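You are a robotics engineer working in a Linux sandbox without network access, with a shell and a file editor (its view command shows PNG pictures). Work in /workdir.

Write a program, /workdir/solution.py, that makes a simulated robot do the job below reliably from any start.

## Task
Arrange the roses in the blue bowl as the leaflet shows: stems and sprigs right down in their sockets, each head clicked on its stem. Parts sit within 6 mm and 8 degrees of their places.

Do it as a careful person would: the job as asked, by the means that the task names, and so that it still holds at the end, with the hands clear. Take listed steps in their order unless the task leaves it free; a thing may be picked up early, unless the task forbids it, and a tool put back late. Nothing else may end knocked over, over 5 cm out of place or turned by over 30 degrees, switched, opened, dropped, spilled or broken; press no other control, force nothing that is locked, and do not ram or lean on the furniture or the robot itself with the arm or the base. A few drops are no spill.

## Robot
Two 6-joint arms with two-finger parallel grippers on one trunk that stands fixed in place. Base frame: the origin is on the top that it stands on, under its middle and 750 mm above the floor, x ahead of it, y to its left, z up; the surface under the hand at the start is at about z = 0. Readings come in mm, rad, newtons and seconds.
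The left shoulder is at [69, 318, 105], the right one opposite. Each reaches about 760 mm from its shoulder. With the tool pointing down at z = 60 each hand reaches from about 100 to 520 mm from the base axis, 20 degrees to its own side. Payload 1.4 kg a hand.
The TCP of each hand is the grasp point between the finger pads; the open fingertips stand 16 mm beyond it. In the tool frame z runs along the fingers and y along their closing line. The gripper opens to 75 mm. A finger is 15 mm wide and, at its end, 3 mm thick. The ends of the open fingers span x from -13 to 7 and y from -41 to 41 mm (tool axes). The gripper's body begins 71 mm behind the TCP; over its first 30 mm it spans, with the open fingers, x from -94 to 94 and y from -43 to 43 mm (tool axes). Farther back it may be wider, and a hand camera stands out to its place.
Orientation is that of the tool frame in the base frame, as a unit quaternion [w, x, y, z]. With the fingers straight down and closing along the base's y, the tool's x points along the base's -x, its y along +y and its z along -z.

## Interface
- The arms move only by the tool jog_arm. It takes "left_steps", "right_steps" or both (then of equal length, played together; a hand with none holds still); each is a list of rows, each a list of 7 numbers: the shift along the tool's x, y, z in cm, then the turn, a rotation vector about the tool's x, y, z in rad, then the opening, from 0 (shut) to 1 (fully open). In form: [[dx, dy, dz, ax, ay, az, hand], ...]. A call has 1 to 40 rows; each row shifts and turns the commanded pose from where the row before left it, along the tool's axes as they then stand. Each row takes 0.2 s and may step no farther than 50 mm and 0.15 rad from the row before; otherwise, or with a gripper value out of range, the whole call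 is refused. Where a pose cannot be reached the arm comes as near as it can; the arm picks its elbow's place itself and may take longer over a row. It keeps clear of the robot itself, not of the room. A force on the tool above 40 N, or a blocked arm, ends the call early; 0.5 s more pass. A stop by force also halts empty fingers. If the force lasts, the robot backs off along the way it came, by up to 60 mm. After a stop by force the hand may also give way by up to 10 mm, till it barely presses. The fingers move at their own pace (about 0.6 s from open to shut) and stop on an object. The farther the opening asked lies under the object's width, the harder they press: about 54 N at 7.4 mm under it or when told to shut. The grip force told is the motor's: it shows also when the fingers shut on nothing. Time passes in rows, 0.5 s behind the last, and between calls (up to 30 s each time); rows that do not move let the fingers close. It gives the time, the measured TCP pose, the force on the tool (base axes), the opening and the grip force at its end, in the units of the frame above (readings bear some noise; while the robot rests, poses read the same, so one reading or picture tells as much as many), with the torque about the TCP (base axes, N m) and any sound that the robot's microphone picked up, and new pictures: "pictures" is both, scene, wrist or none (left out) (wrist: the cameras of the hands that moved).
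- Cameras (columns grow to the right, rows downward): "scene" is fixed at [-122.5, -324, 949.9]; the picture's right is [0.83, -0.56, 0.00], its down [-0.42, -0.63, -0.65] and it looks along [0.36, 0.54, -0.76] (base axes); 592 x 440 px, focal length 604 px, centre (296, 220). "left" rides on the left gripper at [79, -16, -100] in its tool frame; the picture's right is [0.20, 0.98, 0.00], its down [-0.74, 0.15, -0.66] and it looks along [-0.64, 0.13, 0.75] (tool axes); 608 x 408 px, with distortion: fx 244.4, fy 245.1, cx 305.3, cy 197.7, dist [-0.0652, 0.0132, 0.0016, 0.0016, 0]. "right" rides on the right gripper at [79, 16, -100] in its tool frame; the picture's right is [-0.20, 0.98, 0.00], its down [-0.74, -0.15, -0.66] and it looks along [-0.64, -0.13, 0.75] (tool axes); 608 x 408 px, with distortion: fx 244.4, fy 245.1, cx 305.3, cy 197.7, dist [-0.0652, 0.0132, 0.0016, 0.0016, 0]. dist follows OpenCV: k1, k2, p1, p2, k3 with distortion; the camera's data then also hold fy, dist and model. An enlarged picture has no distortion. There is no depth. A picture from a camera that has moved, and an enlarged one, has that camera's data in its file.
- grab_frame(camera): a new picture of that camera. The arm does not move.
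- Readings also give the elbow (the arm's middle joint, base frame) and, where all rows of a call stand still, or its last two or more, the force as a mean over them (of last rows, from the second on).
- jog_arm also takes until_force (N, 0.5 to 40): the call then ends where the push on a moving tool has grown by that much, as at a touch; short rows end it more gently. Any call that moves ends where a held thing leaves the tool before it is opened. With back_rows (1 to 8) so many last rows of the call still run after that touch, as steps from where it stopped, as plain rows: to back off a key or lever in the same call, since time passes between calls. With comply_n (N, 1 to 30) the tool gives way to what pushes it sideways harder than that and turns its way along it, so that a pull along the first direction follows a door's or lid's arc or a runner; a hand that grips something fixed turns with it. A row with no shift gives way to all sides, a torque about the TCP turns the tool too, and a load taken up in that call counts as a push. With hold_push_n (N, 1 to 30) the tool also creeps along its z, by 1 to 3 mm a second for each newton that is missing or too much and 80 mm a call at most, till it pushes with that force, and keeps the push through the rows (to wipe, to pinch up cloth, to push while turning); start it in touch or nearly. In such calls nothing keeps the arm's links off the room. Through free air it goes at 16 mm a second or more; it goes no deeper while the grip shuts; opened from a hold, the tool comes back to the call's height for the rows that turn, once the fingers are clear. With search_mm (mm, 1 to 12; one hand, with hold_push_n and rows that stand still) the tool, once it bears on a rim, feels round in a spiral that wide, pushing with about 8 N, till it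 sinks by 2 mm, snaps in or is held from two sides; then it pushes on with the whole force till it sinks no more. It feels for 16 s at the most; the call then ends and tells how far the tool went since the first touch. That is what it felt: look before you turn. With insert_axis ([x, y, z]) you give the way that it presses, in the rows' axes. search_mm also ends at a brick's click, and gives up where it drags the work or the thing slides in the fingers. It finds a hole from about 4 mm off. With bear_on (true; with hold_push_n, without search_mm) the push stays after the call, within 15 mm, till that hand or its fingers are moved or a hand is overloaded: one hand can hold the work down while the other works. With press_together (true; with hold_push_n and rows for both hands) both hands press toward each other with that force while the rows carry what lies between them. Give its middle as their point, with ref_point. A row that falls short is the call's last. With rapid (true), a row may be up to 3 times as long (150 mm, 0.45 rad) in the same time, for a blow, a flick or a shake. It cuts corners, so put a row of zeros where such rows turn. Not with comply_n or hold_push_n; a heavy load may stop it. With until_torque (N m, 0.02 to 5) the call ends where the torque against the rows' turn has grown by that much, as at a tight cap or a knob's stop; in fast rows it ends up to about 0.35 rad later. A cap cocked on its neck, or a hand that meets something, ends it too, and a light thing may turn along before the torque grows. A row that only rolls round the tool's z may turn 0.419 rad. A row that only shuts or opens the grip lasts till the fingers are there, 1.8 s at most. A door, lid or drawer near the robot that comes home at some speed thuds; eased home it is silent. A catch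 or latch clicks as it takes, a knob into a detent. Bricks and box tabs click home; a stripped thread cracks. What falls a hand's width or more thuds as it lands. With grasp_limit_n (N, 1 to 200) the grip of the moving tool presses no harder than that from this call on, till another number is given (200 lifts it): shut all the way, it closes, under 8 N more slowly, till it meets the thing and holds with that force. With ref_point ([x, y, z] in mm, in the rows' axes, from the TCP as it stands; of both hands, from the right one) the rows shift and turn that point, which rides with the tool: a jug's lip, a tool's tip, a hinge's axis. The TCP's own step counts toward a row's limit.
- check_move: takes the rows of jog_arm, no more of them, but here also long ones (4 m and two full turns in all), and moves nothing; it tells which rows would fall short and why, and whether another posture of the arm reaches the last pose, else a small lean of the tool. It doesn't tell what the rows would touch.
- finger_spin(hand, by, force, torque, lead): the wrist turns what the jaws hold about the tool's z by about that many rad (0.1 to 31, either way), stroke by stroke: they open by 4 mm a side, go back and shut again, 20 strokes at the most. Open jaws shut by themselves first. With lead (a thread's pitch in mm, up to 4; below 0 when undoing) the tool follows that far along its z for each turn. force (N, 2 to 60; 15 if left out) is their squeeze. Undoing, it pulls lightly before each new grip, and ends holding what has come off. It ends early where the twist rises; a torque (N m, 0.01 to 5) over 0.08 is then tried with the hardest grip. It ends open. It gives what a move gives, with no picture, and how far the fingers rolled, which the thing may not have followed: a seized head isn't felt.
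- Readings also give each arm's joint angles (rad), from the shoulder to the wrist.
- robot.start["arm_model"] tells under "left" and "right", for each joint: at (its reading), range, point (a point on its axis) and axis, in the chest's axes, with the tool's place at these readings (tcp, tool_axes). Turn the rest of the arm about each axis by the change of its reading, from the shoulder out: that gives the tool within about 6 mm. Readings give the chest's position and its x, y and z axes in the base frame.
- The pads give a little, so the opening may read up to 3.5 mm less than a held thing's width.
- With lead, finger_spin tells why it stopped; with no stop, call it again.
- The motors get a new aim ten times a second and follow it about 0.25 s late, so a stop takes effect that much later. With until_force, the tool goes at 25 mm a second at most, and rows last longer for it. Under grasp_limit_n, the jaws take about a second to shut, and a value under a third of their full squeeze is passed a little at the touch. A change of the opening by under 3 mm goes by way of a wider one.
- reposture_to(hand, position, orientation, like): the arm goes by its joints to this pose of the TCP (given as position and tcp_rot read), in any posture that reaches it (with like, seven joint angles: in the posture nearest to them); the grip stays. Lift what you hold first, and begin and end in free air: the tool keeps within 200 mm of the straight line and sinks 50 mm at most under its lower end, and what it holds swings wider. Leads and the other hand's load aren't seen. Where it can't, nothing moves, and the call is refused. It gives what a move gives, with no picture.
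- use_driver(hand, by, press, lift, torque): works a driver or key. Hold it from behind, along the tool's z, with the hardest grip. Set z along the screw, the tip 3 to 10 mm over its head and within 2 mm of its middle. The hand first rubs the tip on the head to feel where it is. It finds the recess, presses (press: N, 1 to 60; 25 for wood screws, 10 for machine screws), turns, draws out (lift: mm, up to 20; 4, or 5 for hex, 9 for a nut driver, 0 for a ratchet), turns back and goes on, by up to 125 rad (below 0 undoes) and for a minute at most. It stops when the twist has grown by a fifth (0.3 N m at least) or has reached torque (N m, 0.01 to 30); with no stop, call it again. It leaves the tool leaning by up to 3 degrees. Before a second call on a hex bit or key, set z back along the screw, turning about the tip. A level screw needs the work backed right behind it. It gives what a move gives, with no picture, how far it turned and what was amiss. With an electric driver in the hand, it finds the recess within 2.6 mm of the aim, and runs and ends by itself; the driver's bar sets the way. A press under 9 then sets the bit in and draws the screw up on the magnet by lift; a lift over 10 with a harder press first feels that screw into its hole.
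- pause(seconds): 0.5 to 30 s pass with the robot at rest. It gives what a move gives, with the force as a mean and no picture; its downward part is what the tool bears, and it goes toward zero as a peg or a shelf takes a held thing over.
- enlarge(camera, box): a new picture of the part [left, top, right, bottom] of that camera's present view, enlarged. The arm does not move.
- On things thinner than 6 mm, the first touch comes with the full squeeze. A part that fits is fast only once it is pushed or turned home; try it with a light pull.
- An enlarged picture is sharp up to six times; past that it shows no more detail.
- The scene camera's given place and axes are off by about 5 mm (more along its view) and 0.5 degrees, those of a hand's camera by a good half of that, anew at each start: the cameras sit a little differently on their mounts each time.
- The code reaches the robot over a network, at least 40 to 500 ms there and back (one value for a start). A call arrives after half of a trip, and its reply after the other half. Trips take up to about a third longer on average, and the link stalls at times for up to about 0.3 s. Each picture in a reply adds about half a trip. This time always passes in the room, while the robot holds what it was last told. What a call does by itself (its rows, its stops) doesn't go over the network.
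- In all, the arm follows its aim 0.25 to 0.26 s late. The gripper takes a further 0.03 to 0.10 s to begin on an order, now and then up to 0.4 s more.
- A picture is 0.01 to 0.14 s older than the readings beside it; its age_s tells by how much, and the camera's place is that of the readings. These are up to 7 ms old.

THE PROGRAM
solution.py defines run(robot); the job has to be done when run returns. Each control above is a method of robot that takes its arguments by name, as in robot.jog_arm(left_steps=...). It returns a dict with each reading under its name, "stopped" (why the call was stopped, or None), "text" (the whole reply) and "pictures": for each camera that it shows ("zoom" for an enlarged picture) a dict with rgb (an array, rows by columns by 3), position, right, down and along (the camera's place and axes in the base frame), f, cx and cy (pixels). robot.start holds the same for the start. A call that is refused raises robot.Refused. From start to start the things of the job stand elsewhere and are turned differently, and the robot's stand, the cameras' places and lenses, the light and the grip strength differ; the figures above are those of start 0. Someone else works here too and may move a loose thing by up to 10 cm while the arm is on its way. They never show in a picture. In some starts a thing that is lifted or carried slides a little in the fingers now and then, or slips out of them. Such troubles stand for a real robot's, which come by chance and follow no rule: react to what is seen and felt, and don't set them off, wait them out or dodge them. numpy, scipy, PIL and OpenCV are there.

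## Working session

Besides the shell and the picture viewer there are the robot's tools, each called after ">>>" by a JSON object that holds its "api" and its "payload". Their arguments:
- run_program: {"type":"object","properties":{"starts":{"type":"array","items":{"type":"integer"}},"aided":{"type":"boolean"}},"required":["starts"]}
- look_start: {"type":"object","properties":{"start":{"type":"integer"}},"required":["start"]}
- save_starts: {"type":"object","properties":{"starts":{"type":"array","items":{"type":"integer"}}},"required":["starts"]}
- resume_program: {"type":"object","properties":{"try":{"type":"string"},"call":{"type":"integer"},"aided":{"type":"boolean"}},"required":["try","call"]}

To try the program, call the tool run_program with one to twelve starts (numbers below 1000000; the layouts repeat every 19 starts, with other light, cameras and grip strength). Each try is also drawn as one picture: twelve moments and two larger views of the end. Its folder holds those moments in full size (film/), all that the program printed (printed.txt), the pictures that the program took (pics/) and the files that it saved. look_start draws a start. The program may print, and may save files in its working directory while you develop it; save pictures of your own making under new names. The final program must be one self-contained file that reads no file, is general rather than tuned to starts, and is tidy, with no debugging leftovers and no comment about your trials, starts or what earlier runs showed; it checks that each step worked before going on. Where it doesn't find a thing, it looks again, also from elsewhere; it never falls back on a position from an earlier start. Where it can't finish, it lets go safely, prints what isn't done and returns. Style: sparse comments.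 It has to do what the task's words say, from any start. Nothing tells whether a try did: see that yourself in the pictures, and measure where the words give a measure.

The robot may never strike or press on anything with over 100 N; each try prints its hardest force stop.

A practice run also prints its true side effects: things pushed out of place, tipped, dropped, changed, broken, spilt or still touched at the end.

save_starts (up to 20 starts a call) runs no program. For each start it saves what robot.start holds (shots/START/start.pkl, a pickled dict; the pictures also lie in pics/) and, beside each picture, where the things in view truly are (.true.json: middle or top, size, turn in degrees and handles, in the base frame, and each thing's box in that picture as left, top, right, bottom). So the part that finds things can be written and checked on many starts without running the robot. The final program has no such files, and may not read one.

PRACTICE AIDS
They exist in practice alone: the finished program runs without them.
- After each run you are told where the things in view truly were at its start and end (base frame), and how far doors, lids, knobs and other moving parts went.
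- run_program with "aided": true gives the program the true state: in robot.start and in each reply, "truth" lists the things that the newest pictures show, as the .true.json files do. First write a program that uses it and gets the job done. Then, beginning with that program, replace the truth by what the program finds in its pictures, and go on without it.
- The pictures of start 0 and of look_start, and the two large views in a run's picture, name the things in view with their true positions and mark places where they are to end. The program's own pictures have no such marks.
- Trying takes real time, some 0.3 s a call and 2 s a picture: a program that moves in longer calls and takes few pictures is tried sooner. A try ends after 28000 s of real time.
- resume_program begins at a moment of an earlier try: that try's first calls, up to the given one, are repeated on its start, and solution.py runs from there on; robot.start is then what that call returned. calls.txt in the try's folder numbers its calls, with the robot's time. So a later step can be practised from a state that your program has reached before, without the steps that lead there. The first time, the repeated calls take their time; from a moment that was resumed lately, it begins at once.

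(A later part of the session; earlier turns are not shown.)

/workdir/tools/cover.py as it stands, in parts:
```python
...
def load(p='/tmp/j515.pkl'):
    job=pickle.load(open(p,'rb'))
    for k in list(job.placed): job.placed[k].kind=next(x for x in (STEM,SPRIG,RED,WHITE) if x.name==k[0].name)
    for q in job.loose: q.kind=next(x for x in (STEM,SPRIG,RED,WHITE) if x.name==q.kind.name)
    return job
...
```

View /tmp/m624.png

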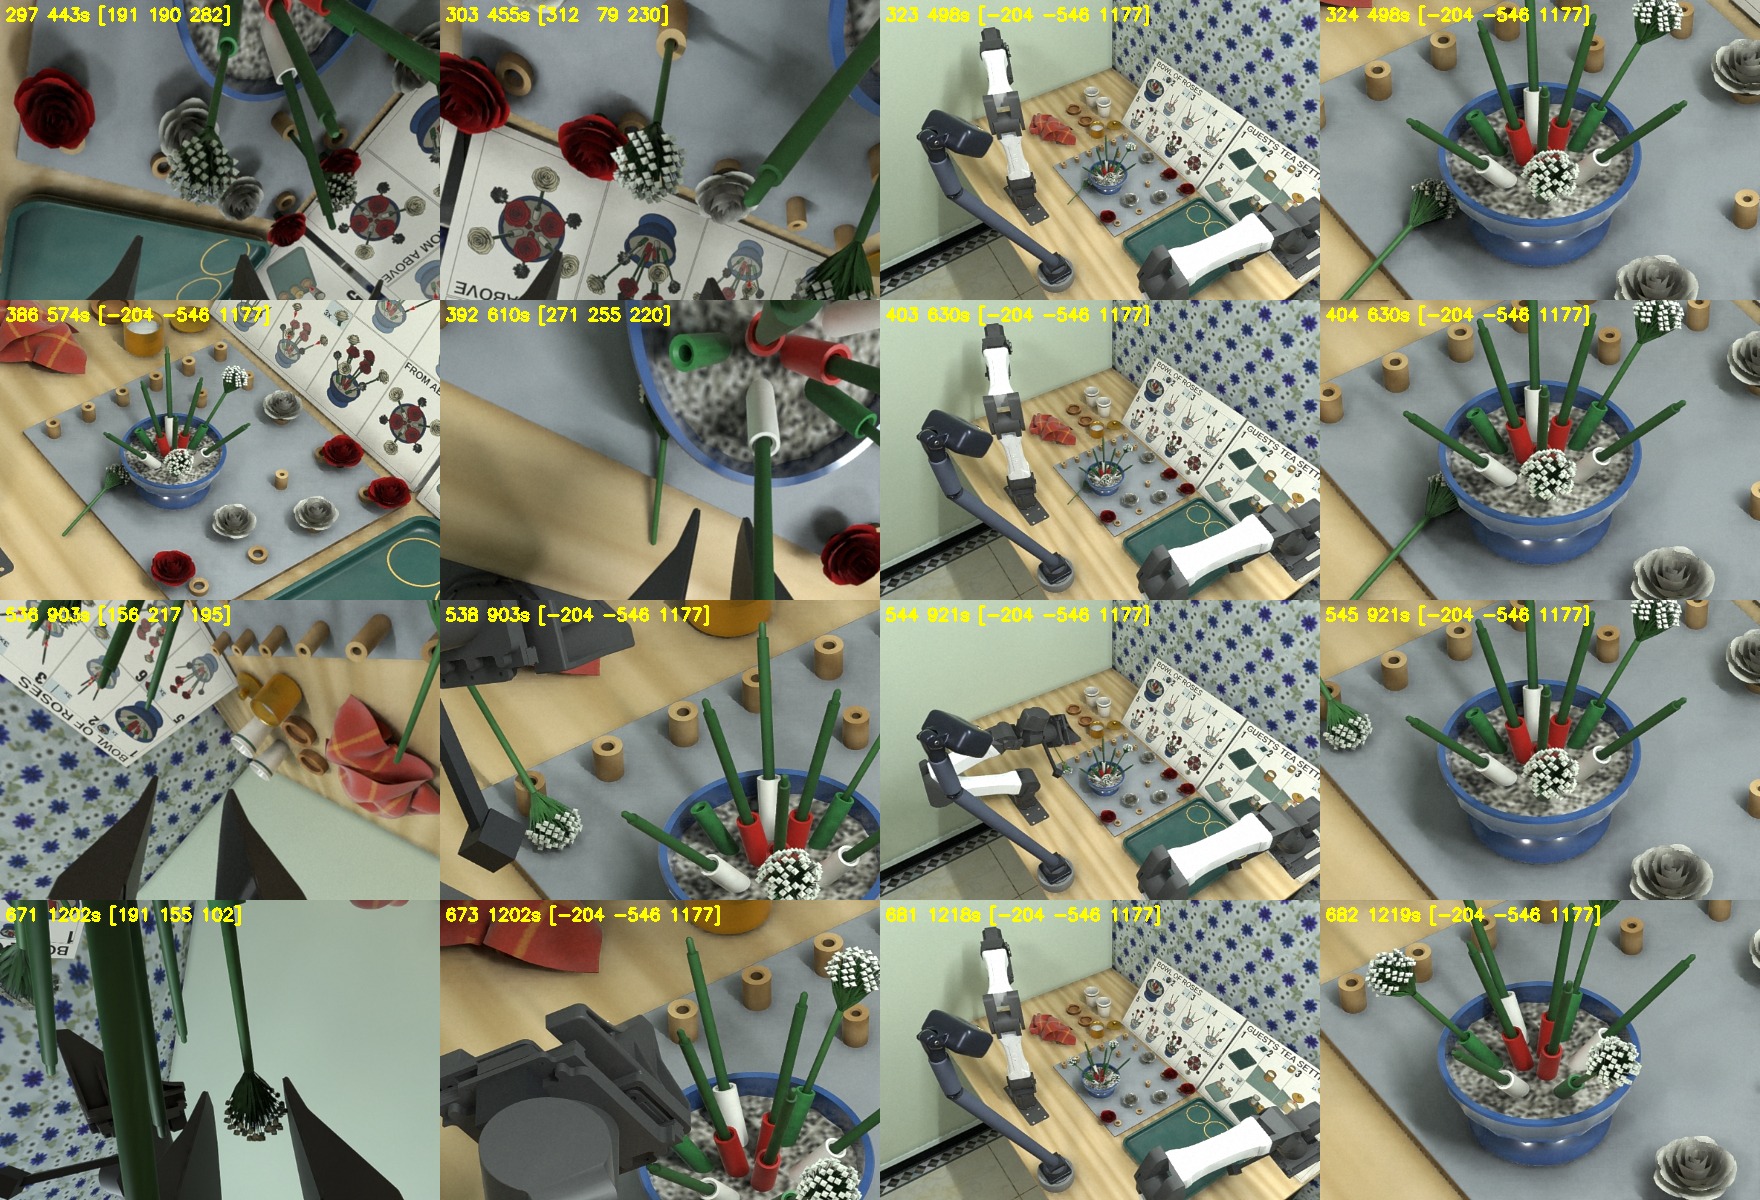

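```bash
cd /workdir/runs/036_start624; python3 - <<'EOF'
import cv2, numpy as np, glob, os, json
calls=[l.split() for l in open('calls.txt')]
en=[(int(c[0]),float(c[1])) for c in calls if c[3]=='enlarge']
pics=sorted(glob.glob('pics/*_zoom.png'),key=lambda p:int(os.path.basename(p).split('_')[0]))
out=[]
for e,p in zip(en,pics):
    if e[0] in (511,512,516,517,518,521,633,644,645,646,651,652,655,659,660,661):
        im=cv2.resize(cv2.imread(p),(440,300)); j=json.load(open(p[:-3]+'json'))
        cv2.putText(im,'%d %.0fs %s'%(e[0],e[1],np.round(j['position']).astype(int)),(5,20),0,.55,(0,255,255),2); out.append(im)
cv2.imwrite('/tmp/m624.png',np.vstack([np.hstack(out[i:i+4]) for i in (0,4,8,12)]))
EOF
```

```text
(no output)
```

View /tmp/m624.png

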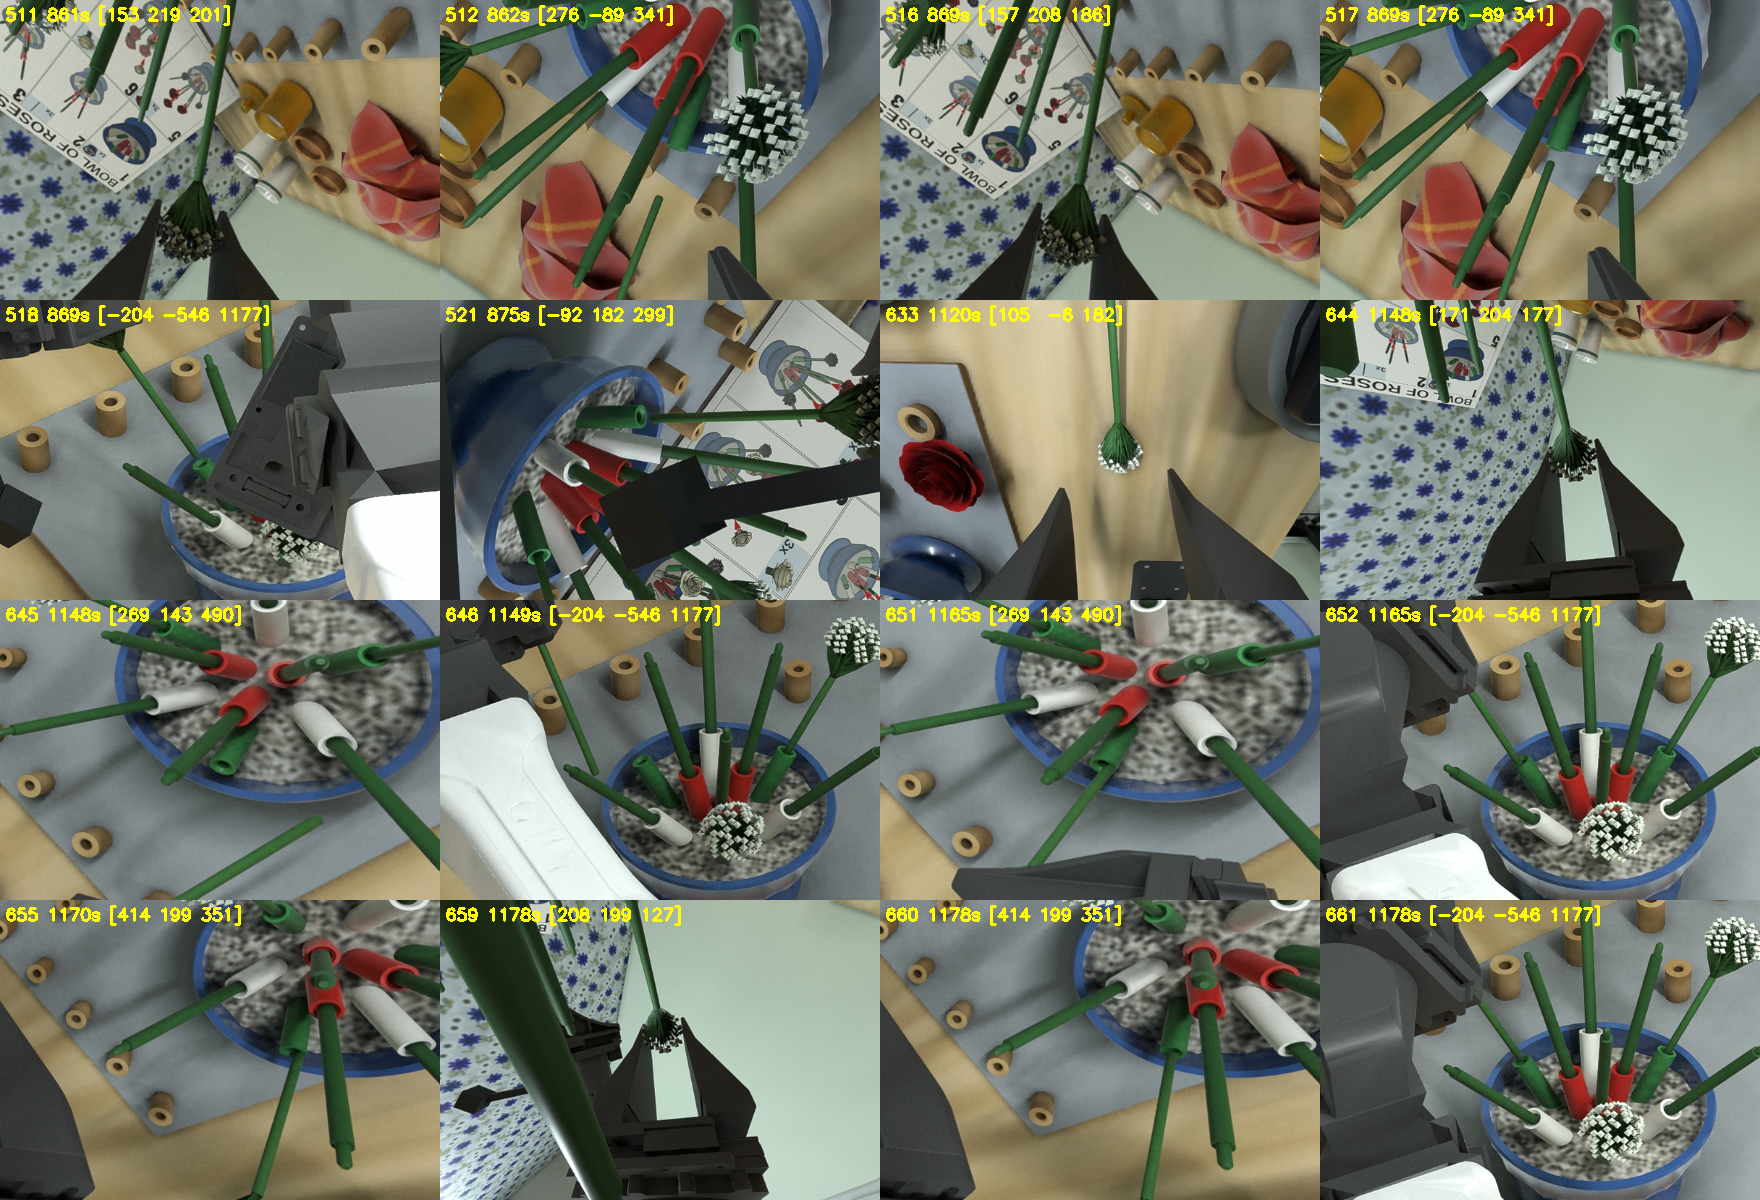

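```bash
cd /workdir && cmp solution.py final_036.py && echo same && wc -l solution.py && python3 -m py_compile solution.py && echo compiles && grep -nE "open\(|pickle|truth|imwrite|np\.save|np\.load|\.json|import " solution.py; echo ---; grep -nE "#" solution.py | head -80; echo ---; grep -niE "start [0-9]|trial|earlier run|debug|TODO" solution.py
```

```text
same
2050 solution.py
compiles
5:from collections import Counter, namedtuple
6:from contextlib import suppress
7:from functools import cached_property
8:from itertools import permutations, product
10:import cv2
11:import numpy as np
12:from scipy.ndimage import gaussian_filter1d, map_coordinates, maximum_filter
13:from scipy.optimize import least_squares
14:from scipy.spatial.transform import Rotation
---
26:# ---------------------------------------------------------------- geometry
156:# ---------------------------------------------------------------- arms
164:    # joint zeros, sag of the three pitch joints, shift and turn of the base, shift and turn of the camera
166:    STIFFNESS = vec(80, 80, 80, 10, 10, 10) * 1e3  # N mm / rad
168:    # a finger in slices, in the tool frame: z, least x, greatest x, half its thickness
186:        self.limits[2, 0], self.limits[4] = -1.05, (-1.48, 1.48)  # short of a straight elbow and a locked wrist
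428:# ---------------------------------------------------------------- pictures
566:# ---------------------------------------------------------------- the bowl
723:# ---------------------------------------------------------------- rods
812:# ---------------------------------------------------------------- parts and room to move
829:# spots in a hand camera's picture that its fingers leave free
833:BOARD = np.array([[-110, -190], [207, 175]])  # its corners, from the bowl's middle
839:        self.kind, self.line, self.doubt = kind, line, doubt  # doubt: of its axis, in rad
1032:# ---------------------------------------------------------------- finding parts
1036:BLOOM_START = 88.5  # where a sprig grows 12 mm wide
1037:RESTING = {STEM: 0., SPRIG: .13}  # the rise of a lying rod's axis
1038:HEAD_RESTS = {1.: 28, .53: 20, -.27: 22, -1.: 16}  # the ways in which a head rests: the rise of its axis, the height of its bloom
1205:# ---------------------------------------------------------------- measuring parts
1264:# ---------------------------------------------------------------- the job
1269:# where a survey looks, from the bowl (x, y toward the arm's side, z), and from where (turn, elevation)
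1293:        self.robot, self.troubles = robot, (Trouble, robot.Refused, ValueError)  # the last from fits with nothing to go by
1302:    # -------- what stands where
1343:    # -------- moving
1372:    # -------- looking
1542:    # -------- planning
1669:    # -------- picking
1760:        self.sure = kind not in HEADS  # a head rolls
1763:    # -------- placing
1953:    # -------- the whole
---
```

```bash
cd /workdir && ls -dt */ | head -30; ls -t | head -20
```

```text
__pycache__/
runs/
src_036/
tools/
shots/
src_032/
src_030/
src_029/
src_025/
src_018/
src/
src_016/
src_015/
src_013/
src_011/
pics/
start0/
__pycache__
runs
src_036
final_036.py
solution.py
sol_res2.py
final.py
main.py
tools
shots
src_032
final_032.py
harness.py
src_030
final_030.py
build.sh
src_029
sol_exp.py
src_025
sol_resume.py
```

```bash
cd /workdir && ls -t runs | head -15; d=$(ls -dt runs/* | head -1); echo $d; ls $d | head -30; for f in $(ls -d runs/*036* 2>/dev/null); do echo "== $f"; find $f -name printed.txt | while read p; do echo "-- $p"; tail -n 8 $p; done; done 2>/dev/null | head -150
```

```text
036_start624
036_start618
036_start625
036_start623
036_start609
036_start620
036_start617
036_start622
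036_start611
036_start610
036_start613
036_start614
035_start515
034_start515
032_start515
runs/036_start624
calls.txt
film
film.png
pics
printed.txt
solution.py
== runs/036_start609
-- runs/036_start609/printed.txt
== runs/036_start610
-- runs/036_start610/printed.txt
== runs/036_start611
-- runs/036_start611/printed.txt
== runs/036_start613
-- runs/036_start613/printed.txt
== runs/036_start614
-- runs/036_start614/printed.txt
== runs/036_start617
-- runs/036_start617/printed.txt
== runs/036_start618
-- runs/036_start618/printed.txt
== runs/036_start620
-- runs/036_start620/printed.txt
== runs/036_start622
-- runs/036_start622/printed.txt
== runs/036_start623
-- runs/036_start623/printed.txt
== runs/036_start624
-- runs/036_start624/printed.txt
the left arm was stopped: stopped in row 23 (left hand): the held thing left the tool; the commanded pose is now the measured one
the left arm was stopped: stopped in row 4 (left hand): the force on the tool passed its limit at 42 N (the readings are from after the stop); the commanded pose is now the measured one
the sprig does not show in its seat
the sprig does not show in its seat
== runs/036_start625
-- runs/036_start625/printed.txt
```

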